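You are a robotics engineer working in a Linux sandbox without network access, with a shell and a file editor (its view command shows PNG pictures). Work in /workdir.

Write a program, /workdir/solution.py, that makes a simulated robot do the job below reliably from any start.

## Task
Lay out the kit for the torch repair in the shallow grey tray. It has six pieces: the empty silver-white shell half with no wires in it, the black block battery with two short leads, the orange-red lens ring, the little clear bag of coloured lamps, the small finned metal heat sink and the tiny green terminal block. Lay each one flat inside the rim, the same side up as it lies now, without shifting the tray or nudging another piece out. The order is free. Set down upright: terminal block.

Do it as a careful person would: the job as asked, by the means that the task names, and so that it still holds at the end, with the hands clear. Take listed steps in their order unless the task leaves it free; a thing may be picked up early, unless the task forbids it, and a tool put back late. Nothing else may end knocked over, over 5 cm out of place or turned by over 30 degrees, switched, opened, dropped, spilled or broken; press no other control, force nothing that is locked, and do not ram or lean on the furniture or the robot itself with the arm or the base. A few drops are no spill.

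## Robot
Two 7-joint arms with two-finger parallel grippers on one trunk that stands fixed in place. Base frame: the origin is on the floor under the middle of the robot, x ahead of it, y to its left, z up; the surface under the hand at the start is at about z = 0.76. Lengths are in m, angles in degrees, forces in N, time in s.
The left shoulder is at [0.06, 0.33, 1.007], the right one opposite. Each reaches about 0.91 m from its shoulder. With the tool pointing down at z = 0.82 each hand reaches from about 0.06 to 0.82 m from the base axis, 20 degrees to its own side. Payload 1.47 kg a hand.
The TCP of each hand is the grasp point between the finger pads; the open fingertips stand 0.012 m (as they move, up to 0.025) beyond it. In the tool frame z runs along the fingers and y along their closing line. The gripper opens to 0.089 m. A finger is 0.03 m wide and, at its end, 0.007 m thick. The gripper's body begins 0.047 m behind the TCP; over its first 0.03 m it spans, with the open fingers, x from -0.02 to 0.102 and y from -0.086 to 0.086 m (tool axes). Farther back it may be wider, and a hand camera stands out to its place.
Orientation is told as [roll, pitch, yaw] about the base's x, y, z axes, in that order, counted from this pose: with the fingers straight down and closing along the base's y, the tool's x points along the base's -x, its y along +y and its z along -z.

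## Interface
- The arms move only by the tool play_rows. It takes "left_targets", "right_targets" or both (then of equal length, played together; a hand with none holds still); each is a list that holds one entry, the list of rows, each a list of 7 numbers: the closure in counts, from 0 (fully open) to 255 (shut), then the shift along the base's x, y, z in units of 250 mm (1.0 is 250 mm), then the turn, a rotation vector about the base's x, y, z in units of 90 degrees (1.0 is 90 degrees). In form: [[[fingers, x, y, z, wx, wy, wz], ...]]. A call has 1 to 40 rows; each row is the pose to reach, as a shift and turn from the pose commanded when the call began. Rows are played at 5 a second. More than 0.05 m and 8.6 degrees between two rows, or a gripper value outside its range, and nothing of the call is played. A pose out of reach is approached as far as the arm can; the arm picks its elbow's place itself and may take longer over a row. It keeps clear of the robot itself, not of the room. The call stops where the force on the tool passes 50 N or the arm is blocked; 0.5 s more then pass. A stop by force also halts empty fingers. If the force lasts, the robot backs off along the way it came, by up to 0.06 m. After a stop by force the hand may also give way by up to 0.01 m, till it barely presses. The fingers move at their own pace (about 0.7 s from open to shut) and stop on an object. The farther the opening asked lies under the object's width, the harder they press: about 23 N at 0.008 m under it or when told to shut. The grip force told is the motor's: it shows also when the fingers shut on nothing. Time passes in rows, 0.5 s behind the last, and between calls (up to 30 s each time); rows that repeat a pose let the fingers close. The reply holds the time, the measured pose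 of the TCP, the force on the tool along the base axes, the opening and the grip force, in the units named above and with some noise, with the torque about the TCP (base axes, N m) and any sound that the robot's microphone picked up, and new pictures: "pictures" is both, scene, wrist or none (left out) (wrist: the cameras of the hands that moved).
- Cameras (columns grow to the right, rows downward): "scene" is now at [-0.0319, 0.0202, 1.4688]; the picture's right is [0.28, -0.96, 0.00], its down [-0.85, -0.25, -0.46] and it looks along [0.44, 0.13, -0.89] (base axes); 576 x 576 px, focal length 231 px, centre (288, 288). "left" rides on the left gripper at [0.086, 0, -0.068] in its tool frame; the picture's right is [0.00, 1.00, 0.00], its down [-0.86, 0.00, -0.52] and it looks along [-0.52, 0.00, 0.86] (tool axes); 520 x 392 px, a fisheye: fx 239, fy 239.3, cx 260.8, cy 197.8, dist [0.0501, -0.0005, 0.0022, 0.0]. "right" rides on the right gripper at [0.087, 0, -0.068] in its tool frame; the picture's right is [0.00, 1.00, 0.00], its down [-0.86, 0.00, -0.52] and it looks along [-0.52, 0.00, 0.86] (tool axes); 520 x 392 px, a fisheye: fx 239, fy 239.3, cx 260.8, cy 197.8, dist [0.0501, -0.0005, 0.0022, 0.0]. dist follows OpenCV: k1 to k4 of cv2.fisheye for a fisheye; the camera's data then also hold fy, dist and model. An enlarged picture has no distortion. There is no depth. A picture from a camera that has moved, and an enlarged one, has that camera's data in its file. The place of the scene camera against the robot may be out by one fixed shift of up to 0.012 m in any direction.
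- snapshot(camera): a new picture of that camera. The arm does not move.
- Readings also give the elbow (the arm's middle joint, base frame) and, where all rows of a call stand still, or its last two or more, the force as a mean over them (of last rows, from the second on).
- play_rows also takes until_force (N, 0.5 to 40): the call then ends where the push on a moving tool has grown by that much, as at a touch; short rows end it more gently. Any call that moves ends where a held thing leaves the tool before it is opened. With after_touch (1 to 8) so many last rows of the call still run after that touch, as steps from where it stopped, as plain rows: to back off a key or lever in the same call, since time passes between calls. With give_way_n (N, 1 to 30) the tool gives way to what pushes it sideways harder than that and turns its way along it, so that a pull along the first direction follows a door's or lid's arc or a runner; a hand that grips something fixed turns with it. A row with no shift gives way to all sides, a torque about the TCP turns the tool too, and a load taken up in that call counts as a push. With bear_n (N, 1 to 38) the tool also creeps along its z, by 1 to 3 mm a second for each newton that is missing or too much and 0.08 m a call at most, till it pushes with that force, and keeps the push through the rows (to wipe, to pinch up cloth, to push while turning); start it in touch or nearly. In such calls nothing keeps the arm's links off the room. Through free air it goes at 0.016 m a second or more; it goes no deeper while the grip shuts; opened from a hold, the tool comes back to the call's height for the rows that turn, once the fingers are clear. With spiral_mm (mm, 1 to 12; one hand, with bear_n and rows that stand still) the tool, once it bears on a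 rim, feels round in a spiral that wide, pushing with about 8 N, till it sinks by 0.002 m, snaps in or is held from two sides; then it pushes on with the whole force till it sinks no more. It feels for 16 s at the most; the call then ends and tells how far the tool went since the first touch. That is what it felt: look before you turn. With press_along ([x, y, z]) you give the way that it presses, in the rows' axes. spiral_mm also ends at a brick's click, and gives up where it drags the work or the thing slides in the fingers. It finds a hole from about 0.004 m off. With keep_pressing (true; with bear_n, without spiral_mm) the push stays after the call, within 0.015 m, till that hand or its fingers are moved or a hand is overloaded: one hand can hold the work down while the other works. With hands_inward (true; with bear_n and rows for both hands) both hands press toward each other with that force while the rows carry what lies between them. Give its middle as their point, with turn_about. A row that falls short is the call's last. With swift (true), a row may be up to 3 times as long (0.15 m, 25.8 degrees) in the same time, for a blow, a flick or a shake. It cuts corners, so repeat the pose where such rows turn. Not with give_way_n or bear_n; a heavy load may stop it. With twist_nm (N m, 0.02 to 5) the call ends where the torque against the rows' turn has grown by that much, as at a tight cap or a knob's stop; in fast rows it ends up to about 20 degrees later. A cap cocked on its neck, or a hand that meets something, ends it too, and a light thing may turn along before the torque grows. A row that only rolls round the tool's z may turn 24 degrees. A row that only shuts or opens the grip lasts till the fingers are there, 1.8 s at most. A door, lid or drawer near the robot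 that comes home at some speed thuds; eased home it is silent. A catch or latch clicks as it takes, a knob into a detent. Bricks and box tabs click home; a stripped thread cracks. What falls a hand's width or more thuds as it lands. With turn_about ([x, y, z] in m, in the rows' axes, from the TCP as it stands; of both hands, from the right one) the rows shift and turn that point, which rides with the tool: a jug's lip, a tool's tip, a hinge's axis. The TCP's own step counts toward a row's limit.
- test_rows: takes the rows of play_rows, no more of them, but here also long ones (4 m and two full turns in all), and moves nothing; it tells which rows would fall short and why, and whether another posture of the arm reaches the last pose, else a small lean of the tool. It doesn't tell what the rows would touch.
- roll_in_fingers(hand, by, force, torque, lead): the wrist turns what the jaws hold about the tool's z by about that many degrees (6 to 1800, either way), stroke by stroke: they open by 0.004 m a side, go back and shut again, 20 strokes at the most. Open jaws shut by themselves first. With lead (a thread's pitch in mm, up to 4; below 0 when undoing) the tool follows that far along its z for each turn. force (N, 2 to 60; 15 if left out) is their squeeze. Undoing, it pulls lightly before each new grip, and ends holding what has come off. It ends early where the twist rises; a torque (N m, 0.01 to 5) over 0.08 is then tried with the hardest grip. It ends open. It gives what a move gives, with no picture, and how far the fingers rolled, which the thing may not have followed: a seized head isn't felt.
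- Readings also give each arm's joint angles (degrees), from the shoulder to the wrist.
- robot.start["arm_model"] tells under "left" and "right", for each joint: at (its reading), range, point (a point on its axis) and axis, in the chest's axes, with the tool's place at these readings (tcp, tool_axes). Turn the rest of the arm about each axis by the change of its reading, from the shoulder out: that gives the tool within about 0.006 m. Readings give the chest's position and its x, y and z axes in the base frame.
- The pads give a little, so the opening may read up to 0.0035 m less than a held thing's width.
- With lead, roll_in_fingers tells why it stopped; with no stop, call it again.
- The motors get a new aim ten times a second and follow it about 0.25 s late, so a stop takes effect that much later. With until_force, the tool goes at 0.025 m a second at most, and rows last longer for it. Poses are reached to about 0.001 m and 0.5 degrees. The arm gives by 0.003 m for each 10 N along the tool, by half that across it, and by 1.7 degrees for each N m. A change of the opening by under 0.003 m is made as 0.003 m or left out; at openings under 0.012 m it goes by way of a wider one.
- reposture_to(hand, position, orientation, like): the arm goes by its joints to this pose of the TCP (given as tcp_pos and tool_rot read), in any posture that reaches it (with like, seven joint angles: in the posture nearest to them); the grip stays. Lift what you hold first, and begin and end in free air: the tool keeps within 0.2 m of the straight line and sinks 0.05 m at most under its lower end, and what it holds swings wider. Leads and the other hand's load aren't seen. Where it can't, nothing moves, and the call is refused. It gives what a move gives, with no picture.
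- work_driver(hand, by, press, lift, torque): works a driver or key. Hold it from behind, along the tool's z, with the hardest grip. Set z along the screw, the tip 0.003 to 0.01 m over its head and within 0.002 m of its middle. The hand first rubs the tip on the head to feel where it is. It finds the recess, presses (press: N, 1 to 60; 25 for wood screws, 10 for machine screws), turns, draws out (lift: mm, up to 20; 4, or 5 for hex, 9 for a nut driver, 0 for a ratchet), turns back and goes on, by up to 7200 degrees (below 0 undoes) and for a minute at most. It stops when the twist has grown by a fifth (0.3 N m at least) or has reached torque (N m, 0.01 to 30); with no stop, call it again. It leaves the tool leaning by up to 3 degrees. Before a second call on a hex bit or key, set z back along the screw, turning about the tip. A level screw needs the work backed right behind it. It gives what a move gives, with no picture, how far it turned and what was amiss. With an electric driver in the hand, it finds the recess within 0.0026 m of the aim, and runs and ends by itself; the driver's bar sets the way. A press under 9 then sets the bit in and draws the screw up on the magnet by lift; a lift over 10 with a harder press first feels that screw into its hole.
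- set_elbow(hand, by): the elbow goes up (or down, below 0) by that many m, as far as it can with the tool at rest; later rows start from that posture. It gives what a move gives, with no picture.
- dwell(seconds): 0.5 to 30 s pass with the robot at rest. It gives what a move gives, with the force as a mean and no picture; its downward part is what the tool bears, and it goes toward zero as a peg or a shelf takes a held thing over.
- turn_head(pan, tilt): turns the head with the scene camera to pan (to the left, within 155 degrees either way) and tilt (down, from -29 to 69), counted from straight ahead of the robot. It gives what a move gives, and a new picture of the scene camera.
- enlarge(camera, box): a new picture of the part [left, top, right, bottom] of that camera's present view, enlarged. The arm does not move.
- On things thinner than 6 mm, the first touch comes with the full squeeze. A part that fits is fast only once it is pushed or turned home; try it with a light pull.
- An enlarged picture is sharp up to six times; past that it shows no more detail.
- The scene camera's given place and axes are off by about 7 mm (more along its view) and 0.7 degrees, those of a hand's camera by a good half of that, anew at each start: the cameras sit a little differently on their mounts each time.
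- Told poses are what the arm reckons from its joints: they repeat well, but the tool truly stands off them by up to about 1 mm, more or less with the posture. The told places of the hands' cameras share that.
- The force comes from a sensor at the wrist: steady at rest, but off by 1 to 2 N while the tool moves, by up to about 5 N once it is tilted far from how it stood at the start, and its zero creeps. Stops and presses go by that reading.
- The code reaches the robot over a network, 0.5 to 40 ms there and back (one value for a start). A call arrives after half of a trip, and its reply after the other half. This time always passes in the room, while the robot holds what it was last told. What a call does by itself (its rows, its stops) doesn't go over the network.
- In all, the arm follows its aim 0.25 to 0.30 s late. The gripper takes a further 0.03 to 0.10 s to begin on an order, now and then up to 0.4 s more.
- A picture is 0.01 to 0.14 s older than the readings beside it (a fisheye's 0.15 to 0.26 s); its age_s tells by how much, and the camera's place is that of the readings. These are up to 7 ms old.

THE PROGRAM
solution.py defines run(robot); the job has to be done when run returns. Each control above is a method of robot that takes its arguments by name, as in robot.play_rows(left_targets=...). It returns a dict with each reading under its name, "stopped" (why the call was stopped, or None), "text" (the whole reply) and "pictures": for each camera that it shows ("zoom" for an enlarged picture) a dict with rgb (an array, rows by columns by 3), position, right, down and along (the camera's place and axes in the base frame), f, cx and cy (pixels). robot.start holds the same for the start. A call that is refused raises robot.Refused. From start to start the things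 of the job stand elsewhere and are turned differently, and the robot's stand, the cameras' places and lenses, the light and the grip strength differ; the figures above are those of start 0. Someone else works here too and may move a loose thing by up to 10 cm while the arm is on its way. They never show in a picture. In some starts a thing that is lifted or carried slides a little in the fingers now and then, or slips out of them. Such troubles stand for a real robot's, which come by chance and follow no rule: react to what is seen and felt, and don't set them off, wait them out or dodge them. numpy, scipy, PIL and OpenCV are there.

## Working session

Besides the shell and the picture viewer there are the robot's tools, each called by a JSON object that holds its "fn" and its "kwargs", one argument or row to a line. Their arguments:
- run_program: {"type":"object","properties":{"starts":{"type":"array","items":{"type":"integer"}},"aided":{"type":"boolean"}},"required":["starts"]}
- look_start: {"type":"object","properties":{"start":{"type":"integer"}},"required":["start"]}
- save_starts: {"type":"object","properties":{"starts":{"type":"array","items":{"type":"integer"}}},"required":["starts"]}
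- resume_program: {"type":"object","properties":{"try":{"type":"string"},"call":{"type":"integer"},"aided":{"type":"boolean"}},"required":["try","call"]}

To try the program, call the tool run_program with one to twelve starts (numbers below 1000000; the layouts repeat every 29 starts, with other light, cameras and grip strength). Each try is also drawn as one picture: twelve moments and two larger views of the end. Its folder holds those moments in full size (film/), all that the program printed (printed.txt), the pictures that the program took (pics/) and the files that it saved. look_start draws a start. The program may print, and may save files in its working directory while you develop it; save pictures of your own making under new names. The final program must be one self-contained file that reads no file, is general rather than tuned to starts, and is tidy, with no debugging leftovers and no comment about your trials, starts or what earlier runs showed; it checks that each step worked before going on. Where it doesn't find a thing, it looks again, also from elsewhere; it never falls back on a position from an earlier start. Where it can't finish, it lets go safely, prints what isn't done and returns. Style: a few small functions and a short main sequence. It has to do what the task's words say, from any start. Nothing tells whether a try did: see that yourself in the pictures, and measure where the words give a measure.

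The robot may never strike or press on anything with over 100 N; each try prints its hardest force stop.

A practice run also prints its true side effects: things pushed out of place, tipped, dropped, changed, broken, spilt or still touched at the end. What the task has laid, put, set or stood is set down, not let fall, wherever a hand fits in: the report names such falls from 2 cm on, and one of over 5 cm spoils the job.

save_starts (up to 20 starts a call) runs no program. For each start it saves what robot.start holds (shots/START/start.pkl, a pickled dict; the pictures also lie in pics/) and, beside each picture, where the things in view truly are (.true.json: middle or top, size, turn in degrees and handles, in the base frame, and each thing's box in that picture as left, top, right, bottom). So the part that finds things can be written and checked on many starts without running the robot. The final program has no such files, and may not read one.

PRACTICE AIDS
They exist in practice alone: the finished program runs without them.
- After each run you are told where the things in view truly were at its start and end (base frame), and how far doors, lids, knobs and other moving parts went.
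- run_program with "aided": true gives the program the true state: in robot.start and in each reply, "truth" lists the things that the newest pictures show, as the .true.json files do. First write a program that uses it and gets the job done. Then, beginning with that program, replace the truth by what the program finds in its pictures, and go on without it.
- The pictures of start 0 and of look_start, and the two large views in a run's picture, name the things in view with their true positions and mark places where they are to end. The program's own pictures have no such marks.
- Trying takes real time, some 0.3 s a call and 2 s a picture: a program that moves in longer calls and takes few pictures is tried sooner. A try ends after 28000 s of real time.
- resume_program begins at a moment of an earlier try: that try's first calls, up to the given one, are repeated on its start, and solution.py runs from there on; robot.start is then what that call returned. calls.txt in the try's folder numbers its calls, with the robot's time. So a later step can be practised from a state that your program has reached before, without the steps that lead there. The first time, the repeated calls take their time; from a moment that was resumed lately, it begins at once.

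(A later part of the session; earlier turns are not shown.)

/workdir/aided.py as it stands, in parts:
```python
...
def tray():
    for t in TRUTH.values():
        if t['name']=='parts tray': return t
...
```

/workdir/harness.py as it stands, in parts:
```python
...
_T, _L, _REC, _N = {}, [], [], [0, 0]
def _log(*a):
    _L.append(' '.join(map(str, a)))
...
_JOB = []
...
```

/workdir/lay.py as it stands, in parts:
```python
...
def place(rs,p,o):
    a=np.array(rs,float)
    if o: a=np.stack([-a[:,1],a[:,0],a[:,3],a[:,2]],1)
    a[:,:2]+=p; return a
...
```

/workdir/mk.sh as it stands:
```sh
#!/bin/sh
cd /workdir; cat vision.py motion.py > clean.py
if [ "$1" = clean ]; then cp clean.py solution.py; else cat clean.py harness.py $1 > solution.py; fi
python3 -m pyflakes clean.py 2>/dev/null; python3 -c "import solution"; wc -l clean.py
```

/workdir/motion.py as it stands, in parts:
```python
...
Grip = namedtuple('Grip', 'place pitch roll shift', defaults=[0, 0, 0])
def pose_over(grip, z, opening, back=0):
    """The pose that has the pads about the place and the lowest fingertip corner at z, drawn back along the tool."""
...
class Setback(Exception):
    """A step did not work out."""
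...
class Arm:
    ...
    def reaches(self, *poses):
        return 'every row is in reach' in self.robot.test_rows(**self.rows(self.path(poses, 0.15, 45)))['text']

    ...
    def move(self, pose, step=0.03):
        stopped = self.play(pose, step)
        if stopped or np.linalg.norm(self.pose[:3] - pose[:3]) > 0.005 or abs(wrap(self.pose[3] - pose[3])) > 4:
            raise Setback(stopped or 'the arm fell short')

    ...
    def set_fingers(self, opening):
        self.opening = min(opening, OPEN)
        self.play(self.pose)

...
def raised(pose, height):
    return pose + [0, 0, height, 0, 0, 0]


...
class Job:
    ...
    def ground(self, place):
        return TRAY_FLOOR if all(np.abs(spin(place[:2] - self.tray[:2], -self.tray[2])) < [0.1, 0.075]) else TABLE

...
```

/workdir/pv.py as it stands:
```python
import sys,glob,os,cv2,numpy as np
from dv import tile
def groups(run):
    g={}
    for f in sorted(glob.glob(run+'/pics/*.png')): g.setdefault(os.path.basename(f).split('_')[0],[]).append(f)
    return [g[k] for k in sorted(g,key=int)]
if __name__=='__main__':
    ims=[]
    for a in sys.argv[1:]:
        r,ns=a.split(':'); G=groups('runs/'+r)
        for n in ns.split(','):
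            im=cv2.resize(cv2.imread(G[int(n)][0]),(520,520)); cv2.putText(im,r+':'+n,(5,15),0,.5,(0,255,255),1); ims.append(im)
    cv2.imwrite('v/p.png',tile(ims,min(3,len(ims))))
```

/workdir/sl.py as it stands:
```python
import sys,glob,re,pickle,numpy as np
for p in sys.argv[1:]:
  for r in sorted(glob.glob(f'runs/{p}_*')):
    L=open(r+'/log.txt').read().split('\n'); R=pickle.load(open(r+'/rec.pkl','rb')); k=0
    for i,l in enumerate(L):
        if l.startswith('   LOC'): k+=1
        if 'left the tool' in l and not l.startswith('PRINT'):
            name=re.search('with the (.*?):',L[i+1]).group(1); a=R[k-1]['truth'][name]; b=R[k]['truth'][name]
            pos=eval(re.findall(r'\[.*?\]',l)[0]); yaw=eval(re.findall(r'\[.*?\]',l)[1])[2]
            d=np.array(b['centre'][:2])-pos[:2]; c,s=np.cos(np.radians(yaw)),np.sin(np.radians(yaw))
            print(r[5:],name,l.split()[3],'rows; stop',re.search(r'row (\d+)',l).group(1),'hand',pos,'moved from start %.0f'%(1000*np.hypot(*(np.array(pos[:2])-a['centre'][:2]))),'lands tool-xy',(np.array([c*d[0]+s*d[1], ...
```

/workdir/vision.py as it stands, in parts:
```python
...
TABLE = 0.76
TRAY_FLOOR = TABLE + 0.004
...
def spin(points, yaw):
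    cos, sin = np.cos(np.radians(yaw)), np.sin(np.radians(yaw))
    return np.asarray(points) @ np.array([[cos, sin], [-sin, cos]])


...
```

```bash
cd /workdir && python3 sl.py 015 018 | cut -c1-250; grep -n "battery\|held" runs/018_start17/log.txt | cut -c1-200 | head -20; python3 pv.py 018_start17:35,37,39,41,43,45
```

```text
015_start17 heat sink 4 rows; stop 4 hand [0.4163, -0.0979, 0.825] moved from start 0 lands tool-xy [-28.   0.] tilt 0 -> 90 [0.76, 0.78]
015_start17 heat sink 12 rows; stop 7 hand [0.3577, 0.023, 0.8256] moved from start 162 lands tool-xy [47. 46.] tilt 90 -> 90 [0.76, 0.782]
015_start17 terminal block 18 rows; stop 4 hand [0.438, -0.1802, 0.8254] moved from start 64 lands tool-xy [-6. 45.] tilt 0 -> 0 [0.76, 0.773]
015_start20 terminal block 18 rows; stop 7 hand [0.4359, -0.1475, 0.8258] moved from start 117 lands tool-xy [-18.  41.] tilt 0 -> 0 [0.76, 0.773]
018_start17 battery 16 rows; stop 6 hand [0.3837, -0.0617, 0.8257] moved from start 106 lands tool-xy [20.  3.] tilt 0 -> 0 [0.76, 0.78]
6:   LOC pic11 battery [0.32 0.55] need 0.59 [('0.92', [-0.6, 12.8, 0.9]), ('0.49', [12.5, -456.1, -42.5]), ('0.49', [683.4, 364.8, -2.7])] 0.8s
63:== FETCH battery tray [  0.354    0.1093 152.7887] err [-1.   1.3 -0.2]
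66:   LOC pic35 battery 0.115 need 0.66 [('0.88', [0.6, -0.7, -0.3]), ('0.33', [-15.8, -1.5, 4.5]), ('0.25', [17.9, -1.5, -6.3])] 0.1s
69:   PLAN battery 28 left [  0.379  -0.179 224.712] [  0.316   0.156 242.789] (0, 0)
71:   LOC pic37 battery 0.02 need 0.59 [('0.87', [1.8, 0.4, -0.3]), ('0.12', [-15.6, -0.3, 0.9]), ('0.02', [-14.1, -21.0, -49.8])] 0.1s
74:   LOC pic39 battery 0.008 need 0.46 [('0.86', [2.2, 0.0, -0.3])] 0.0s
79:105 play l 16  [0.3837, -0.0617, 0.8257] [0.0, 0.0, -129.6] 0.0143 0.0 [-0.1, 0.0, 0.4] [54, 18, -4, 119, 2, 43, 100] 128.1 stopped in row 6 (left hand): the held thing left the tool; the commanded
80:PRINT Setback with the battery: stopped in row 6 (left hand): the held thing left the tool; the commanded pose is now the measured one
83:== FETCH battery tray [  0.354    0.1093 152.7887] err [-1.   1.3 -0.2]
87:   LOC pic41 battery 0.115 need 0.66 [('0.89', [4.0, 2.0, 0.1]), ('0.26', [20.7, 1.9, 0.1]), ('0.02', [99.9, 76.7, 79.8])] 0.1s
89:   PLAN battery 26 left [ 0.379 -0.085 70.089] [  0.316   0.156 422.789] (0, 0)
91:   LOC pic43 battery 0.02 need 0.59 [('0.89', [-0.0, 2.0, 0.1]), ('0.03', [-15.5, 11.1, -72.4]), ('0.02', [-15.4, -17.0, -74.8])] 0.1s
94:   LOC pic45 battery 0.008 need 0.46 [('0.93', [0.5, 0.5, 1.3])] 0.0s
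109:   LOC pic47 battery 0.025 need 0.36 [('0.91', [0.5, 0.9, -1.4]), ('0.02', [-39.9, 13.7, -67.8]), ('0.02', [-29.0, -7.7, -67.8])] 0.1s
136:   LOC pic55 battery 0.025 need 0.36 [('0.57', [0.3, 0.5, -0.2]), ('0.13', [-17.3, 4.6, -31.6]), ('0.02', [-25.7, -14.1, -67.8])] 0.1s
163:   LOC pic63 battery 0.025 need 0.36 [('0.92', [0.1, 0.4, -1.4]), ('0.02', [-21.4, 23.2, 82.0]), ('0.02', [-35.2, 4.4, -67.8])] 0.1s
191:   LOC pic71 battery 0.025 need 0.36 [('0.58', [0.9, -0.3, -0.2]), ('0.15', [-16.1, 4.1, -30.4]), ('0.02', [-25.3, -15.0, -67.8])] 0.1s
199:END battery [ 0.6 -1.   0. ] tilt 0 [0.764, 0.784]
```

View /workdir/v/p.png

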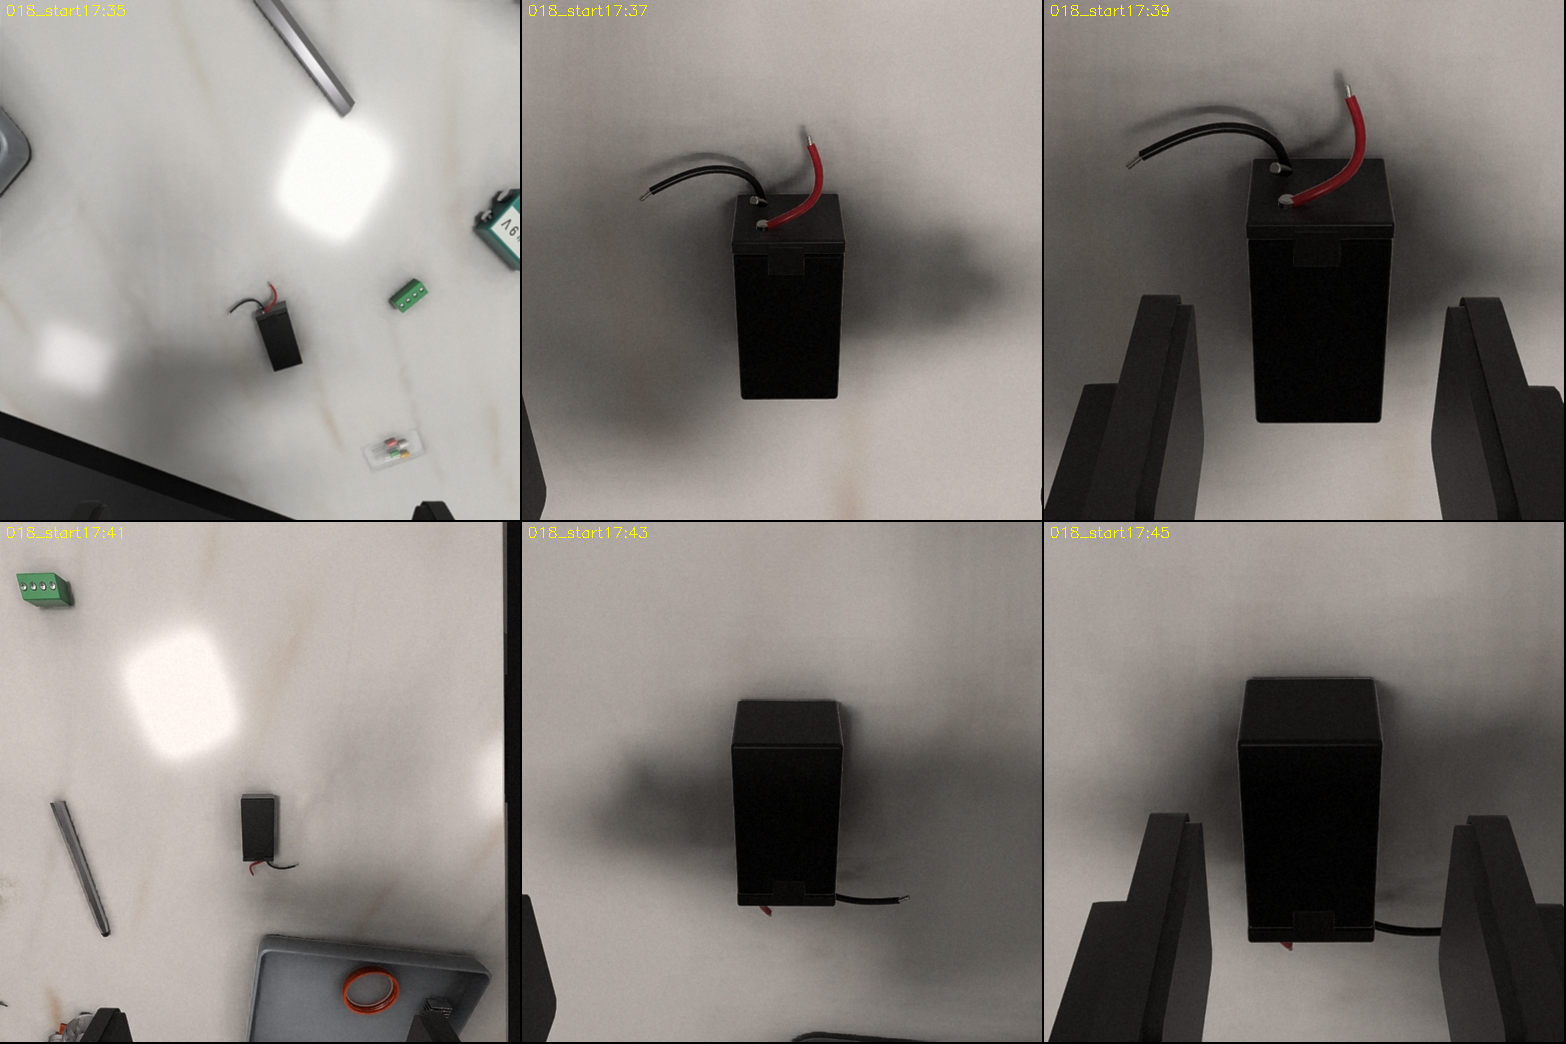

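```bash
cd /workdir && cat > x3.py <<'E'

# ---- experiment: drop pieces on purpose to practise recovery
_DROPS, _RNG = Counter(), []
_WHICH = {'heat sink': 1, 'terminal block': 1}
_INTRAY = 0.3
_TILTS = [(60, 0), (60, 0), (0, 50), (0, -50), (45, 30), (-25, 40), (0, 0)]
_carry = carry
def carry(arm, piece, pick, put, ground):
    if not _RNG: _RNG.append(np.random.RandomState(int(pick.place[0] * 1e3) + _SEED))
    rng, job = _RNG[0], _JOB[0]
    if _DROPS[piece.name] >= _WHICH.get(piece.name, 0) or ground != TRAY_FLOOR:
        return _carry(arm, piece, pick, put, ground)
    _DROPS[piece.name] += 1
    width = piece.size[1] / 1000
    arm.move(pose_over(pick, TABLE + .042, width), .012)
    for _ in range(30):
        if rng.rand() < _INTRAY: xy = job.tray[:2] + spin(rng.uniform(-1, 1, 2) * [.087, .062], job.tray[2])
        else:
            f = rng.rand() * .8; xy = pick.place[:2] * (1 - f) + put.place[:2] * f + rng.uniform(-.03, .03, 2)
            if job.ground(xy) == TRAY_FLOOR: continue
        pitch, roll = _TILTS[rng.randint(len(_TILTS))]
        pose = pose_over(Grip(np.array([*xy, pick.place[2] + rng.uniform(-60, 60)]), pitch, roll), TABLE + (.045 if roll == 0 else .05), width)
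        if arm.reaches(pose): break
    arm.move(pose, .025); arm.set_fingers(width + .03); job.robot.dwell(seconds=1); job.robot.snapshot(camera=arm.side)
    t = _T[piece.name]; c = np.array(t['centre'][:2])
    _log('   DROP', piece.name, (pitch, roll), 'lands', ((c - xy) * 1000).round(), 'in tray', (spin(c - job.tray[:2], -job.tray[2]) * 1000).round(), 'tilt', t['tilt'], t['foot_top_z'])
    arm.move(raised(arm.pose, .02) + [*rng.uniform(-.03, .03, 2), 0, 0, 0, 0])
    raise Setback('dropped for practice')
_SEED = 0
E
./mk.sh x3.py
```

```text
692 clean.py
```

{"fn": "run_program", "kwargs": {
  "starts": [21,25,26,27,28],
  "aided": true
}}

```text
start 21: the program ran to its end; ended at 2243 s after 1609 calls; force stops 0; side effects: terminal block was dropped, not set down; picture: runs/019_start21/film.png
truly, at the start (base frame, m): lens ring middle [0.78, 0.087, 0.765], turned -90.0 degrees; parts tray top [0.36, 0.051, 0.764], turned 177.0 degrees; upper torch shell middle [0.491, 0.455, 0.771], turned -73.0 degrees; torch battery middle [0.378, -0.241, 0.77], turned 106.0 degrees; small parts bag middle [0.407, -0.126, 0.766], turned 164.0 degrees; used heat sink middle [0.409, -0.311, 0.766], turned 26.0 degrees; terminal block middle [0.363, -0.07, 0.766], turned -2.0 degrees; block battery middle [0.555, -0.229, 0.768], turned 82.0 degrees; stylus middle [0.57, -0.051, 0.764], turned 75.0 degrees; glass fuse middle [0.556, -0.31, 0.763], turned -75.0 degrees; red probe middle [0.612, -0.266, 0.765], turned 90.0 degrees; circuit board middle [0.655, -0.145, 0.767], turned -84.0 degrees; black probe middle [0.662, -0.266, 0.766], turned 90.0 degrees; parts tray middle [0.36, 0.051, 0.772], turned 177.0 degrees; black probe lead middle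 [0.693, -0.366, 0.766]; volume knob middle [0.608, 0.364, 0.771], turned to 70.0 degrees (shut 0.0, open 270.0)
truly, at the end (base frame, m): lens ring middle [0.352, 0.017, 0.769], turned -150.0 degrees; parts tray top [0.361, 0.052, 0.764], turned 177.0 degrees; upper torch shell middle [0.416, 0.05, 0.775], turned -93.0 degrees; torch battery middle [0.297, 0.088, 0.774], turned 87.0 degrees; small parts bag middle [0.358, 0.088, 0.77], turned 177.0 degrees; used heat sink middle [0.288, 0.04, 0.77], turned 87.0 degrees; torch tail cap middle [0.62, 0.57, 0.844], turned -90.0 degrees; pocket torch middle [0.62, 0.57, 0.798], turned -90.0 degrees; red probe lead middle [0.607, -0.448, 0.766]; screw jar lid middle [0.71, -0.77, 0.979], turned -90.0 degrees
truly, parts that move: volume knob turns from 0 (shut) to 270 (open) degrees: 70 at the start, 70 to 70 on the way, 70 at the end; pocket torch switch slides from 0 (shut) to 6 (open) mm: -0 at the start, -0 to -0 on the way, -0 at the end; red clip jaw turns from 0 (shut) to 14 (open) degrees: -0 at the start, -0 to -0 on the way, -0 at the end; torch slide switch slides from 0 (shut) to 4 (open) mm: 0 at the start, 0 to 0 on the way, 0 at the end; treble knob turns from -135 (shut) to 135 (open) degrees: 50 at the start, 50 to 50 on the way, 50 at the end; bass knob turns from -135 (shut) to 135 (open) degrees: -0 at the start, -0 to -0 on the way, -0 at the end; phone power button slides from 0 (shut) to 0 (open) mm: -0 at the start, -0 to -0 on the way, -0 at the end; small black clip jaw turns from 0 (shut) to 14 (open) degrees: -0 at the start, -0 to -0 on the way, -0 at the end
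Setback with the heat sink: dropped for practice
Setback with the battery: the battery is not in the fingers
Setback with the terminal block: dropped for practice
Setback with the terminal block: the terminal block is nowhere to be seen
Setback with the terminal block: the terminal block is nowhere to be seen
Setback with the terminal block: the terminal block is nowhere to be seen
Setback with the terminal block: the terminal block is nowhere to be seen
Setback with the terminal block: the terminal block is nowhere to be seen
Setback with the terminal block: the terminal block is nowhere to be seen
Setback with the terminal block: the terminal block is nowhere to be seen
Setback with the terminal block: the terminal block is nowhere to be seen
Setback with the terminal block: the terminal block is nowhere to be seen
Setback with the terminal block: the terminal block is nowhere to be seen
Setback with the terminal block: the terminal block is nowhere to be seen
Not laid in the tray: terminal block.

start 25: the program ran to its end; ended at 3401 s after 2245 calls; force stops 0; side effects: used heat sink tipped; picture: runs/019_start25/film.png
truly, at the start (base frame, m): lens ring middle [0.78, 0.087, 0.765], turned -90.0 degrees; parts tray top [0.344, 0.121, 0.764], turned 95.0 degrees; upper torch shell middle [0.317, 0.336, 0.771], turned 122.0 degrees; torch battery middle [0.326, -0.17, 0.77], turned 72.0 degrees; small parts bag middle [0.462, -0.287, 0.766], turned -94.0 degrees; used heat sink middle [0.465, -0.239, 0.766], turned 56.0 degrees; terminal block middle [0.285, -0.11, 0.766], turned 32.0 degrees; block battery middle [0.555, -0.229, 0.768], turned 82.0 degrees; parts tray middle [0.344, 0.121, 0.772], turned 95.0 degrees; glass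 fuse middle [0.556, -0.31, 0.763], turned -75.0 degrees; stylus middle [0.57, -0.051, 0.764], turned 75.0 degrees; red probe middle [0.612, -0.266, 0.765], turned 90.0 degrees; circuit board middle [0.655, -0.145, 0.767], turned -84.0 degrees; black probe middle [0.662, -0.266, 0.766], turned 90.0 degrees; torch reflector middle [0.661, 0.093, 0.777], turned -58.0 degrees; volume knob middle [0.608, 0.364, 0.771], turned to 70.0 degrees (shut 0.0, open 270.0)
truly, at the end (base frame, m): lens ring middle [0.376, 0.126, 0.769], turned -95.0 degrees; parts tray top [0.346, 0.122, 0.764], turned 96.0 degrees; upper torch shell middle [0.334, 0.172, 0.775], turned -174.0 degrees; torch battery middle [0.333, 0.075, 0.774], turned 6.0 degrees; small parts bag middle [0.309, 0.115, 0.77], turned -85.0 degrees; used heat sink middle [0.41, -0.083, 0.766], turned 139.0 degrees; terminal block middle [0.409, 0.116, 0.77], turned -82.0 degrees; torch tail cap middle [0.62, 0.57, 0.844], turned -90.0 degrees; pocket torch middle [0.62, 0.57, 0.798], turned -90.0 degrees; red probe lead middle [0.607, -0.448, 0.766]; screw jar lid middle [0.71, -0.77, 0.979], turned -90.0 degrees
truly, parts that move: volume knob turns from 0 (shut) to 270 (open) degrees: 70 at the start, 70 to 70 on the way, 70 at the end; pocket torch switch slides from 0 (shut) to 6 (open) mm: -0 at the start, -0 to -0 on the way, -0 at the end; red clip jaw turns from 0 (shut) to 14 (open) degrees: -0 at the start, -0 to -0 on the way, -0 at the end; bass knob turns from -135 (shut) to 135 (open) degrees: -0 at the start, -0 to -0 on the way, -0 at the end; treble knob turns from -135 (shut) to 135 (open) degrees: 50 at the start, 50 to 50 on the way, 50 at the end; phone power button slides from 0 (shut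) to 0 (open) mm: -0 at the start, -0 to -0 on the way, -0 at the end; phone volume down button slides from 0 (shut) to 0 (open) mm: -0 at the start, -0 to -0 on the way, -0 at the end; multimeter dial turns from -60 (shut) to 60 (open) degrees: -60 at the start, -60 to -60 on the way, -60 at the end
Setback with the heat sink: the heat sink is not where it was expected
Setback with the heat sink: dropped for practice
Setback with the heat sink: stopped in row 4 (left hand): the held thing left the tool; the commanded pose is now the measured one
Setback with the heat sink: the heat sink is nowhere to be seen
Setback with the heat sink: the heat sink is nowhere to be seen
Setback with the heat sink: the heat sink is nowhere to be seen
Setback with the heat sink: the heat sink is nowhere to be seen
Setback with the heat sink: the heat sink is nowhere to be seen
Setback with the heat sink: the heat sink is nowhere to be seen
Setback with the heat sink: the heat sink is nowhere to be seen
Setback with the heat sink: the heat sink is nowhere to be seen
Setback with the heat sink: the heat sink is nowhere to be seen
Setback with the battery: stopped in row 12 (right hand): the held thing left the tool; the commanded pose is now the measured one
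Setback with the battery: the fingers do not get down beside the battery
Setback with the battery: the battery is not in the fingers
Setback with the battery: the fingers do not get down beside the battery
Setback with the battery: the fingers do not get down beside the battery
Setback with the terminal block: dropped for practice
Setback with the terminal block: the fingers do not get down beside the terminal block
Setback with the terminal block: the terminal block is not where it was expected
Setback with the terminal block: the terminal block is not where it was expected
Setback with the terminal block: the terminal block is not where it was expected
Setback with the terminal block: the fingers do not get down beside the terminal block
Setback with the terminal block: the fingers do not get down beside the terminal block
Setback with the terminal block: the terminal block is not where it was expected
Setback with the terminal block: the terminal block is not where it was expected
Setback with the terminal block: the terminal block is not where it was expected
Setback with the terminal block: the fingers do not get down beside the terminal block
Setback with the terminal block: the fingers do not get down beside the terminal block
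Not laid in the tray: heat sink, terminal block.

start 26: the program ran to its end; ended at 1914 s after 1329 calls; force stops 0; side effects: none; picture: runs/019_start26/film.png
truly, at the start (base frame, m): lens ring middle [0.73, 0.037, 0.765], turned -90.0 degrees; parts tray top [0.44, 0.06, 0.764], turned -90.0 degrees; upper torch shell middle [0.357, 0.426, 0.771], turned -74.0 degrees; torch battery middle [0.313, 0.053, 0.77], turned 25.0 degrees; small parts bag middle [0.294, -0.254, 0.766], turned -58.0 degrees; used heat sink middle [0.456, -0.127, 0.766], turned -95.0 degrees; terminal block middle [0.274, -0.146, 0.766], turned -94.0 degrees; parts tray middle [0.44, 0.06, 0.772], turned -90.0 degrees; stylus middle [0.52, -0.101, 0.764], turned 75.0 degrees; phone middle [0.601, 0.236, 0.764], turned -78.0 degrees; volume knob middle [0.558, 0.314, 0.771], turned to 70.0 degrees (shut 0.0, open 270.0); red clip jaw middle [0.63, 0.121, 0.767], turned to -0.0 degrees (shut 0.0, open 14.0); torch reflector middle [0.611, 0.043, 0.777], turned -58.0 degrees; block battery middle [0.505, -0.279, 0.768], turned 82.0 degrees; bass knob middle [0.554, 0.333, 0.771], turned to -0.0 degrees (shut -135.0, open 135.0); treble knob middle [0.549, 0.352, 0.771], turned to 50.0 degrees (shut -135.0, open 135.0)
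truly, at the end (base frame, m): lens ring middle [0.477, 0.071, 0.769], turned -78.0 degrees; parts tray top [0.444, 0.077, 0.764], turned -77.0 degrees; upper torch shell middle [0.431, 0.122, 0.775], turned -171.0 degrees; torch battery middle [0.324, 0.037, 0.77], turned 26.0 degrees; small parts bag middle [0.407, 0.063, 0.77], turned -82.0 degrees; used heat sink middle [0.397, 0.012, 0.77], turned 103.0 degrees; terminal block middle [0.498, 0.018, 0.77], turned -171.0 degrees; torch tail cap middle [0.57, 0.52, 0.844], turned -90.0 degrees; pocket torch switch middle [0.555, 0.52, 0.802], slid to -0.0 (shut 0.0, open 0.006); pocket torch middle [0.57, 0.52, 0.798], turned -90.0 degrees; red probe lead middle [0.557, -0.498, 0.766]; cell tester sliding contact middle [0.59, 0.695, 0.79], slid to 0.0 (shut 0.0, open 0.012); sponge middle [0.37, 0.9, 0.776]; cell tester middle [0.61, 0.655, 0.776], turned -90.0 degrees; rechargeable cell middle [0.555, 0.792, 0.771], turned -91.0 degrees; glass fuse middle [0.506, -0.36, 0.763], turned -75.0 degrees
truly, parts that move: volume knob turns from 0 (shut) to 270 (open) degrees: 70 at the start, 70 to 70 on the way, 70 at the end; red clip jaw turns from 0 (shut) to 14 (open) degrees: -0 at the start, -0 to -0 on the way, -0 at the end; bass knob turns from -135 (shut) to 135 (open) degrees: -0 at the start, -0 to -0 on the way, -0 at the end; treble knob turns from -135 (shut) to 135 (open) degrees: 50 at the start, 50 to 50 on the way, 50 at the end; pocket torch switch slides from 0 (shut) to 6 (open) mm: -0 at the start, -0 to -0 on the way, -0 at the end; cell tester sliding contact slides from 0 (shut) to 12 (open) mm: 0 at the start, 0 to 0 on the way, 0 at the end; small black clip jaw turns from 0 (shut) to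 14 (open) degrees: -0 at the start, -0 to -0 on the way, -0 at the end; phone power button slides from 0 (shut) to 0 (open) mm: -0 at the start, -0 to -0 on the way, -0 at the end
Setback with the heat sink: dropped for practice
Setback with the heat sink: the fingers do not get down beside the heat sink
Something is in the way of the heat sink; putting it back.
Setback with the heat sink: the fingers do not get down beside the heat sink
Something is in the way of the heat sink; putting it back.
Setback with the heat sink: the fingers do not get down beside the heat sink
Setback with the heat sink: the fingers do not get down beside the heat sink
Something is in the way of the heat sink; putting it back.
Setback with the heat sink: the fingers do not get down beside the heat sink
Something is in the way of the heat sink; putting it back.
Setback with the heat sink: the fingers do not get down beside the heat sink
Setback with the heat sink: the fingers do not get down beside the heat sink
Something is in the way of the battery; putting it back.
Something is in the way of the battery; putting it back.
Something is in the way of the battery; putting it back.
Something is in the way of the battery; putting it back.
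Something is in the way of the battery; putting it back.
Something is in the way of the battery; putting it back.
Something is in the way of the battery; putting it back.
Something is in the way of the battery; putting it back.
Something is in the way of the battery; putting it back.
Something is in the way of the battery; putting it back.
Something is in the way of the battery; putting it back.
Something is in the way of the battery; putting it back.
Setback with the terminal block: dropped for practice
Not laid in the tray: heat sink, battery.

start 27: the program ran to its end; ended at 1398 s after 909 calls; force stops 0; side effects: none; picture: runs/019_start27/film.png
truly, at the start (base frame, m): lens ring middle [0.73, 0.037, 0.765], turned -90.0 degrees; parts tray top [0.327, 0.024, 0.764], turned -180.0 degrees; upper torch shell middle [0.261, 0.267, 0.771], turned -153.0 degrees; torch battery middle [0.44, -0.149, 0.77], turned 59.0 degrees; small parts bag middle [0.442, -0.344, 0.766], turned 12.0 degrees; used heat sink middle [0.237, -0.249, 0.766], turned -128.0 degrees; terminal block middle [0.454, -0.289, 0.766], turned 82.0 degrees; block battery middle [0.505, -0.279, 0.768], turned 82.0 degrees; phone middle [0.601, 0.236, 0.764], turned -78.0 degrees; red probe middle [0.562, -0.316, 0.765], turned 90.0 degrees; volume knob middle [0.558, 0.314, 0.771], turned to 70.0 degrees (shut 0.0, open 270.0); circuit board middle [0.605, -0.195, 0.767], turned -84.0 degrees; glass fuse middle [0.506, -0.36, 0.763], turned -75.0 degrees; red clip jaw middle [0.63, 0.121, 0.767], turned to -0.0 degrees (shut 0.0, open 14.0); bass knob middle [0.554, 0.333, 0.771], turned to -0.0 degrees (shut -135.0, open 135.0); stylus middle [0.52, -0.101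, 0.764], turned 75.0 degrees
truly, at the end (base frame, m): lens ring middle [0.327, -0.01, 0.769], turned -135.0 degrees; parts tray top [0.328, 0.022, 0.764], turned -180.0 degrees; upper torch shell middle [0.385, 0.027, 0.775], turned 89.0 degrees; torch battery middle [0.263, 0.056, 0.774], turned 90.0 degrees; small parts bag middle [0.325, 0.058, 0.77], turned 0.0 degrees; used heat sink middle [0.253, 0.007, 0.77], turned 89.0 degrees; terminal block middle [0.336, -0.011, 0.773], turned -131.0 degrees; torch tail cap middle [0.57, 0.52, 0.844], turned -90.0 degrees; pocket torch middle [0.57, 0.52, 0.798], turned -90.0 degrees; red probe lead middle [0.557, -0.498, 0.766]; cell tester sliding contact middle [0.59, 0.695, 0.79], slid to 0.0 (shut 0.0, open 0.012); cell tester middle [0.61, 0.655, 0.776], turned -90.0 degrees; rechargeable cell middle [0.555, 0.792, 0.771], turned -91.0 degrees; glass fuse middle [0.506, -0.36, 0.763], turned -75.0 degrees; screw jar lid middle [0.66, -0.82, 0.979], turned -90.0 degrees; screw jar middle [0.66, -0.82, 0.939], turned -90.0 degrees
truly, parts that move: volume knob turns from 0 (shut) to 270 (open) degrees: 70 at the start, 70 to 70 on the way, 70 at the end; red clip jaw turns from 0 (shut) to 14 (open) degrees: -0 at the start, -0 to -0 on the way, -0 at the end; bass knob turns from -135 (shut) to 135 (open) degrees: -0 at the start, -0 to -0 on the way, -0 at the end; pocket torch switch slides from 0 (shut) to 6 (open) mm: -0 at the start, -0 to -0 on the way, -0 at the end; cell tester sliding contact slides from 0 (shut) to 12 (open) mm: 0 at the start, 0 to 0 on the way, 0 at the end; treble knob turns from -135 (shut) to 135 (open) degrees: 50 at the start, 50 to 50 on the way, 50 at the end; phone power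 button slides from 0 (shut) to 0 (open) mm: -0 at the start, -0 to -0 on the way, -0 at the end; torch slide switch slides from 0 (shut) to 4 (open) mm: 0 at the start, 0 to 0 on the way, 0 at the end
Setback with the heat sink: dropped for practice
Setback with the heat sink: the fingers do not get down beside the heat sink
Setback with the heat sink: the fingers do not get down beside the heat sink
Setback with the heat sink: the fingers do not get down beside the heat sink
Setback with the terminal block: dropped for practice
Setback with the terminal block: the fingers do not get down beside the terminal block
Setback with the terminal block: the fingers do not get down beside the terminal block
Setback with the terminal block: the fingers do not get down beside the terminal block
Setback with the terminal block: the fingers do not get down beside the terminal block
Setback with the terminal block: the fingers do not get down beside the terminal block
Setback with the terminal block: the fingers do not get down beside the terminal block
Setback with the terminal block: the fingers do not get down beside the terminal block
Setback with the terminal block: the fingers do not get down beside the terminal block
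Setback with the terminal block: the fingers do not get down beside the terminal block
Setback with the terminal block: the fingers do not get down beside the terminal block
Setback with the terminal block: the fingers do not get down beside the terminal block
Not laid in the tray: terminal block.

start 28: the program ran to its end; ended at 1128 s after 706 calls; force stops 0; side effects: terminal block tipped; picture: runs/019_start28/film.png
truly, at the start (base frame, m): lens ring middle [0.73, 0.087, 0.765], turned -90.0 degrees; parts tray top [0.416, 0.138, 0.764], turned -83.0 degrees; upper torch shell middle [0.362, 0.46, 0.771], turned 2.0 degrees; torch battery middle [0.264, -0.068, 0.77], turned 42.0 degrees; small parts bag middle [0.385, -0.136, 0.766], turned 59.0 degrees; used heat sink middle [0.423, -0.291, 0.766], turned -144.0 degrees; terminal block middle [0.389, -0.032, 0.766], turned -9.0 degrees; stylus middle [0.52, -0.05, 0.764], turned 75.0 degrees; block battery middle [0.505, -0.229, 0.768], turned 82.0 degrees; circuit board middle [0.605, -0.145, 0.767], turned -84.0 degrees; red probe middle [0.562, -0.266, 0.765], turned 90.0 degrees; glass fuse middle [0.506, -0.31, 0.763], turned -75.0 degrees; parts tray middle [0.416, 0.138, 0.772], turned -83.0 degrees; black probe middle [0.612, -0.266, 0.766], turned 90.0 degrees; torch reflector middle [0.611, 0.093, 0.777], turned -58.0 degrees; volume knob middle [0.558, 0.364, 0.771], turned to 70.0 degrees (shut 0.0, open 270.0)
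truly, at the end (base frame, m): lens ring middle [0.458, 0.134, 0.769], turned -82.0 degrees; parts tray top [0.417, 0.138, 0.764], turned -83.0 degrees; upper torch shell middle [0.404, 0.197, 0.775], turned 7.0 degrees; torch battery middle [0.406, 0.092, 0.774], turned 3.0 degrees; small parts bag middle [0.372, 0.13, 0.77], turned 97.0 degrees; used heat sink middle [0.441, 0.067, 0.77], turned 7.0 degrees; terminal block middle [0.417, 0.133, 0.769], turned -108.0 degrees; torch tail cap middle [0.57, 0.57, 0.844], turned -90.0 degrees; pocket torch middle [0.57, 0.57, 0.798], turned -90.0 degrees; screw jar lid middle [0.66, -0.77, 0.979], turned -90.0 degrees; red probe lead middle [0.558, -0.448, 0.766]; screw jar middle [0.66, -0.77, 0.939], turned -90.0 degrees; cell tester sliding contact middle [0.59, 0.745, 0.79], slid to 0.0 (shut 0.0, open 0.012); cell tester middle [0.61, 0.705, 0.776], turned -90.0 degrees; rechargeable cell middle [0.555, 0.842, 0.771], turned -91.0 degrees
truly, parts that move: volume knob turns from 0 (shut) to 270 (open) degrees: 70 at the start, 70 to 70 on the way, 70 at the end; pocket torch switch slides from 0 (shut) to 6 (open) mm: -0 at the start, -0 to -0 on the way, -0 at the end; cell tester sliding contact slides from 0 (shut) to 12 (open) mm: 0 at the start, 0 to 0 on the way, 0 at the end; treble knob turns from -135 (shut) to 135 (open) degrees: 50 at the start, 50 to 50 on the way, 50 at the end; bass knob turns from -135 (shut) to 135 (open) degrees: -0 at the start, -0 to -0 on the way, -0 at the end; red clip jaw turns from 0 (shut) to 14 (open) degrees: -0 at the start, -0 to -0 on the way, -0 at the end; multimeter dial turns from -60 (shut) to 60 (open) degrees: -60 at the start, -60 to -60 on the way, -60 at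 the end; torch slide switch slides from 0 (shut) to 4 (open) mm: 0 at the start, 0 to 0 on the way, 0 at the end
Setback with the heat sink: dropped for practice
Setback with the terminal block: dropped for practice
Setback with the terminal block: the fingers do not get down beside the terminal block
Setback with the terminal block: the fingers do not get down beside the terminal block
Setback with the terminal block: the fingers do not get down beside the terminal block
Setback with the terminal block: the fingers do not get down beside the terminal block
Setback with the terminal block: the fingers do not get down beside the terminal block
Setback with the terminal block: the fingers do not get down beside the terminal block
Setback with the terminal block: the fingers do not get down beside the terminal block
Setback with the terminal block: the fingers do not get down beside the terminal block
Setback with the terminal block: the fingers do not get down beside the terminal block
Setback with the terminal block: the fingers do not get down beside the terminal block
Setback with the terminal block: the fingers do not get down beside the terminal block
Not laid in the tray: terminal block.
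```

```bash
cd /workdir; for s in 21 25; do echo "=== $s"; grep -E "DROP|LIES|PLAN|PRINT" runs/019_start$s/log.txt | cut -c1-190 | head -$((s==21?22:24)); done
```

```text
=== 21
   PLAN heat sink 24 right [  0.407  -0.311 115.624] [  0.285   0.04  177.458] (0, 0)
   DROP heat sink (0, 0) lands [ -6. -38.] in tray [  1. 169.] tilt 90 [0.76, 0.782]
PRINT Setback with the heat sink: dropped for practice
   LIES pic30 heat sink 3 fit 0.30 [13. 20. 22.] tipped truth 90 [0.76, 0.782] spot off [12. 47.] err [13. 48.] yaw 270.0 -29.0
   LIES pic36 heat sink 3 fit 0.58 [13. 20. 22.] tipped truth 90 [0.76, 0.782] spot off [-1.  2.] err [-0.  0.] yaw 150.0 -29.0
   PLAN heat sink 23 right [  0.35   -0.117 150.   ] [  0.407  -0.311 115.624] (0, 0, 60, 9, 20)
   LIES pic46 heat sink 3 fit 0.83 [20 22 13] up truth 0 [0.76, 0.773] spot off [-1. -0.] err [-0. -1.] yaw 204.0 116.0
   PLAN heat sink 27 right [  0.402  -0.303 204.   ] [  0.285   0.04  177.458] (0, 0)
   PLAN lens ring 44 left [  0.779   0.087 146.759] [  0.351   0.019 447.458] (25, 0)
   PLAN battery 28 right [  0.387  -0.246 285.134] [  0.305   0.078 267.458] (0, 0)
PRINT Setback with the battery: the battery is not in the fingers
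   PLAN battery 27 right [  0.362  -0.26  285.134] [  0.305   0.078 267.458] (0, 0)
   PLAN bag of lamps 28 right [  0.405  -0.127 254.529] [  0.357   0.088 267.458] (0, 0)
   PLAN shell half 29 left [  0.488   0.454 466.479] [  0.414   0.053 447.458] (0, 0)
   PLAN terminal block 28 right [  0.361  -0.069 180.   ] [  0.296   0.006 267.458] (0, 0)
   DROP terminal block (-25, 40) lands [-136.   14.] in tray [198.  96.] tilt 0 [0.046, 0.059]
PRINT Setback with the terminal block: dropped for practice
   LIES pic107 terminal block 3 fit 0.04 [10. 20. 13.] tipped truth 0 [0.046, 0.059] spot off [133. -24.] err [122. -30.] yaw 270.0 -150.0
   LIES pic136 terminal block 1 fit 0.19 [13. 20. 10.] tipped truth 0 [0.046, 0.059] spot off [478. -81.] err [488. -77.] yaw 96.0 -150.0
PRINT Setback with the terminal block: the terminal block is nowhere to be seen
   LIES pic153 terminal block 3 fit 0.03 [13. 10. 20.] tipped truth 0 [0.046, 0.059] spot off [153. 475.] err [157. 470.] yaw 126.0 -150.0
   LIES pic171 terminal block 3 fit 0.28 [13. 20. 10.] tipped truth 0 [0.046, 0.059] spot off [436. 335.] err [428. 328.] yaw 12.0 -150.0
=== 25
   PLAN heat sink 32 right [  0.465  -0.24  142.603] [  0.366   0.051 275.493] (0, 0)
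PRINT Setback with the heat sink: the heat sink is not where it was expected
   PLAN heat sink 33 right [  0.475  -0.153 150.311] [  0.366   0.051 275.493] (0, 0)
   DROP heat sink (60, 0) lands [-8.  4.] in tray [195.  64.] tilt 90 [0.76, 0.78]
PRINT Setback with the heat sink: dropped for practice
   LIES pic36 heat sink 3 fit 0.65 [13. 22. 20.] tipped truth 90 [0.76, 0.78] spot off [-7. -0.] err [-1.  0.] yaw 48.0 140.0
   PLAN heat sink 33 left [ 0.425 -0.066 48.   ] [  0.465  -0.24  472.603] (0, 0, 60, 9, 22)
PRINT Setback with the heat sink: stopped in row 4 (left hand): the held thing left the tool; the commanded pose is now the measured one
   LIES pic44 heat sink 3 fit 0.30 [13. 20. 22.] tipped truth 180 [0.76, 0.773] spot off [-87. -72.] err [-74. -80.] yaw 252.0 139.0
   LIES pic50 heat sink 3 fit 0.34 [13. 20. 22.] tipped truth 180 [0.76, 0.773] spot off [-72. -77.] err [-74. -85.] yaw 252.0 139.0
   LIES pic56 heat sink 3 fit 0.40 [22. 20. 13.] tipped truth 180 [0.76, 0.773] spot off [ 13. -13.] err [-0. -0.] yaw 318.0 139.0
   LIES pic62 heat sink 3 fit 0.38 [22. 20. 13.] tipped truth 180 [0.76, 0.773] spot off [ 9. 10.] err [-1. -1.] yaw 138.0 139.0
PRINT Setback with the heat sink: the heat sink is nowhere to be seen
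   LIES pic124 heat sink 3 fit 0.25 [13. 20. 22.] tipped truth 180 [0.76, 0.773] spot off [-97. 450.] err [-107.  449.] yaw 312.0 139.0
   LIES pic130 heat sink 3 fit 0.24 [22. 20. 13.] tipped truth 180 [0.76, 0.773] spot off [-179.  434.] err [-181.  435.] yaw 90.0 139.0
   LIES pic136 heat sink 3 fit 0.23 [13. 20. 22.] tipped truth 180 [0.76, 0.773] spot off [-88. 409.] err [-84. 410.] yaw 216.0 139.0
   LIES pic142 heat sink 3 fit 0.06 [13. 20. 22.] tipped truth 180 [0.76, 0.773] spot off [-100.  523.] err [-100.  526.] yaw 0.0 139.0
PRINT Setback with the heat sink: the heat sink is nowhere to be seen
   LIES pic189 heat sink 3 fit 0.25 [22. 20. 13.] tipped truth 180 [0.76, 0.773] spot off [-139.  442.] err [-145.  442.] yaw 270.0 139.0
   LIES pic195 heat sink 3 fit 0.25 [13. 20. 22.] tipped truth 180 [0.76, 0.773] spot off [-98. 449.] err [-107.  449.] yaw 312.0 139.0
   LIES pic201 heat sink 3 fit 0.06 [13. 20. 22.] tipped truth 180 [0.76, 0.773] spot off [-100.  523.] err [-101.  528.] yaw 126.0 139.0
PRINT Setback with the heat sink: the heat sink is nowhere to be seen
   LIES pic248 heat sink 3 fit 0.24 [20 22 13] up truth 180 [0.76, 0.773] spot off [-156.  537.] err [-164.  534.] yaw 270.0 139.0
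   LIES pic254 heat sink 3 fit 0.23 [13. 20. 22.] tipped truth 180 [0.76, 0.773] spot off [-95. 452.] err [-106.  449.] yaw 312.0 139.0
```

```bash
cd /workdir && grep -E "DROP|LIES|PLAN|PRINT" runs/019_start25/log.txt | cut -c1-170 | grep -v "heat sink" | head -60; for s in 26; do echo "=== $s"; grep -E "DROP|LIES|PLAN|PRINT" runs/019_start$s/log.txt | cut -c1-170 | head -22; done
```

```text
   PLAN lens ring 42 left [  0.78    0.085 180.81 ] [  0.377   0.119 545.493] (25, 0)
   PLAN battery 28 right [  0.331  -0.183 248.881] [  0.325   0.065 545.493] (0, 0)
PRINT Setback with the battery: stopped in row 12 (right hand): the held thing left the tool; the commanded pose is now the measured one
   PLAN battery 25 left [  0.334   0.053 151.055] [  0.325   0.065 545.493] (0, 0)
PRINT Setback with the battery: the fingers do not get down beside the battery
   PLAN battery 24 right [  0.334   0.049 241.055] [  0.331  -0.183 218.881] (0, 0, 0, 10, 42)
PRINT Setback with the battery: the battery is not in the fingers
   PLAN battery 23 right [  0.333   0.051 241.055] [  0.331  -0.183 218.881] (0, 0, 0, -10, 42)
PRINT Setback with the battery: the fingers do not get down beside the battery
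   PLAN battery 24 right [  0.334   0.051 241.055] [  0.331  -0.183 218.881] (0, 0, 0, 0, 42)
PRINT Setback with the battery: the fingers do not get down beside the battery
   PLAN battery 24 right [  0.333   0.056 331.055] [  0.331  -0.183 308.881] (0, 0, 0, 10, 22)
   PLAN battery 25 right [  0.334  -0.188 128.094] [  0.325   0.065 545.493] (0, 0)
   PLAN bag of lamps 30 right [  0.461  -0.289 537.817] [  0.308   0.116 545.493] (0, 0)
   PLAN shell half 22 left [  0.319   0.335 123.345] [  0.335   0.177 545.493] (0, 0)
   PLAN terminal block 27 right [  0.283  -0.111 215.   ] [  0.397   0.066 545.493] (0, 0)
   DROP terminal block (0, -50) lands [33. 48.] in tray [12. 64.] tilt 0 [0.764, 0.777]
PRINT Setback with the terminal block: dropped for practice
   LIES pic720 terminal block 3 fit 0.42 [20 10 13] up truth 0 [0.764, 0.777] spot off [ 4. -1.] err [-1. -0.] yaw 276.0 -82.0
   PLAN terminal block 30 left [  0.408   0.116 456.   ] [  0.397   0.066 545.493] (0, 0)
PRINT Setback with the terminal block: the fingers do not get down beside the terminal block
   LIES pic732 terminal block 3 fit 0.43 [20 10 13] up truth 0 [0.764, 0.777] spot off [-1. -3.] err [-0. -0.] yaw 96.0 -82.0
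   PLAN terminal block 21 left [  0.409   0.116 186.   ] [  0.319   0.335 213.345] (0, 0, 0, 10, 20)
PRINT Setback with the terminal block: the terminal block is not where it was expected
   LIES pic742 terminal block 3 fit 0.44 [20 10 13] up truth 0 [0.764, 0.777] spot off [-3. -1.] err [-0. -0.] yaw 96.0 -82.0
   PLAN terminal block 20 left [  0.409   0.116 186.   ] [  0.319   0.335 213.345] (0, 0, 0, -10, 20)
PRINT Setback with the terminal block: the terminal block is not where it was expected
   LIES pic752 terminal block 3 fit 0.41 [20 10 13] up truth 0 [0.764, 0.777] spot off [-3. -0.] err [-0. -0.] yaw 96.0 -82.0
   PLAN terminal block 20 left [  0.409   0.116 186.   ] [  0.319   0.335 213.345] (0, 0, 0, 0, 20)
PRINT Setback with the terminal block: the terminal block is not where it was expected
   LIES pic762 terminal block 3 fit 0.40 [20 10 13] up truth 0 [0.764, 0.777] spot off [-1.  1.] err [-0. -0.] yaw 276.0 -82.0
   PLAN terminal block 21 left [  0.409   0.116 456.   ] [  0.319   0.335 123.345] (0, 0, 0, 10, 10)
PRINT Setback with the terminal block: the fingers do not get down beside the terminal block
   LIES pic774 terminal block 3 fit 0.42 [20 10 13] up truth 0 [0.764, 0.777] spot off [-1. -3.] err [-0. -1.] yaw 96.0 -82.0
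   PLAN terminal block 20 left [ 0.409  0.115 96.   ] [  0.319   0.335 123.345] (0, 0, 0, -10, 10)
PRINT Setback with the terminal block: the fingers do not get down beside the terminal block
   LIES pic786 terminal block 3 fit 0.42 [20 10 13] up truth 0 [0.764, 0.777] spot off [-3. -1.] err [-0. -0.] yaw 96.0 -82.0
   PLAN terminal block 21 left [  0.409   0.116 186.   ] [  0.319   0.335 213.345] (0, 0, 0, 10, 20)
PRINT Setback with the terminal block: the terminal block is not where it was expected
   LIES pic796 terminal block 3 fit 0.43 [20 10 13] up truth 0 [0.764, 0.777] spot off [-2. -1.] err [-0. -0.] yaw 276.0 -82.0
   PLAN terminal block 20 left [  0.409   0.116 546.   ] [  0.319   0.335 213.345] (0, 0, 0, -10, 20)
PRINT Setback with the terminal block: the terminal block is not where it was expected
   LIES pic806 terminal block 3 fit 0.41 [20 10 13] up truth 0 [0.764, 0.777] spot off [-2.  2.] err [-0. -0.] yaw 96.0 -82.0
   PLAN terminal block 20 left [  0.409   0.116 186.   ] [  0.319   0.335 213.345] (0, 0, 0, 0, 20)
PRINT Setback with the terminal block: the terminal block is not where it was expected
   LIES pic816 terminal block 3 fit 0.42 [20 10 13] up truth 0 [0.764, 0.777] spot off [-1. -3.] err [-0. -0.] yaw 96.0 -82.0
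   PLAN terminal block 21 left [ 0.409  0.116 96.   ] [  0.319   0.335 123.345] (0, 0, 0, 10, 10)
PRINT Setback with the terminal block: the fingers do not get down beside the terminal block
   LIES pic828 terminal block 3 fit 0.43 [20 10 13] up truth 0 [0.764, 0.777] spot off [-3. -1.] err [-0. -0.] yaw 96.0 -82.0
   PLAN terminal block 20 left [ 0.409  0.116 96.   ] [  0.319   0.335 123.345] (0, 0, 0, -10, 10)
PRINT Setback with the terminal block: the fingers do not get down beside the terminal block
=== 26
   PLAN heat sink 32 right [  0.457  -0.127 179.217] [  0.455  -0.014 269.923] (0, 0)
   DROP heat sink (60, 0) lands [-15. -77.] in tray [ 46. -60.] tilt 0 [0.764, 0.777]
PRINT Setback with the heat sink: dropped for practice
   LIES pic32 heat sink 3 fit 0.86 [20 22 13] up truth 0 [0.764, 0.777] spot off [ 1. -3.] err [1. 1.] yaw 0.0 92.0
   PLAN heat sink 34 left [  0.381   0.014 180.   ] [  0.455  -0.014 449.923] (0, 0)
PRINT Setback with the heat sink: the fingers do not get down beside the heat sink
   LIES pic44 heat sink 3 fit 0.79 [20 22 13] up truth 0 [0.764, 0.777] spot off [-0. -2.] err [4. 0.] yaw 180.0 92.0
   PLAN heat sink 29 right [  0.384   0.013 270.   ] [  0.457  -0.127 239.217] (0, 0, 0, 10, 20)
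PRINT Something is in the way of the heat sink; putting it back.
   LIES pic58 heat sink 3 fit 0.82 [20 22 13] up truth 0 [0.764, 0.777] spot off [ 1. -2.] err [2. 2.] yaw 186.0 96.0
   PLAN heat sink 34 right [  0.386   0.015 186.   ] [  0.455  -0.014 269.923] (0, 0)
PRINT Setback with the heat sink: the fingers do not get down beside the heat sink
   LIES pic70 heat sink 3 fit 0.82 [20 22 13] up truth 0 [0.764, 0.777] spot off [ 1. -2.] err [2. 2.] yaw 6.0 96.0
   PLAN heat sink 28 right [  0.386   0.015 276.   ] [  0.457  -0.127 269.217] (0, 0, 0, 0, 20)
PRINT Something is in the way of the heat sink; putting it back.
   LIES pic92 heat sink 3 fit 0.78 [20 22 13] up truth 0 [0.764, 0.777] spot off [-0. -3.] err [3. 0.] yaw 6.0 98.0
   PLAN heat sink 34 left [  0.39    0.015 186.   ] [  0.468   0.002 458.676] (0, 0)
PRINT Setback with the heat sink: the fingers do not get down beside the heat sink
   LIES pic104 heat sink 3 fit 0.72 [20 22 13] up truth 0 [0.764, 0.777] spot off [-1. -1.] err [ 2. -1.] yaw 186.0 98.0
   PLAN heat sink 28 right [  0.39    0.014 186.   ] [  0.457  -0.127 179.217] (0, 0, 0, -10, 22)
PRINT Setback with the heat sink: the fingers do not get down beside the heat sink
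   LIES pic116 heat sink 3 fit 0.79 [20 22 13] up truth 0 [0.764, 0.777] spot off [ 1. -2.] err [2. 0.] yaw 6.0 98.0
```

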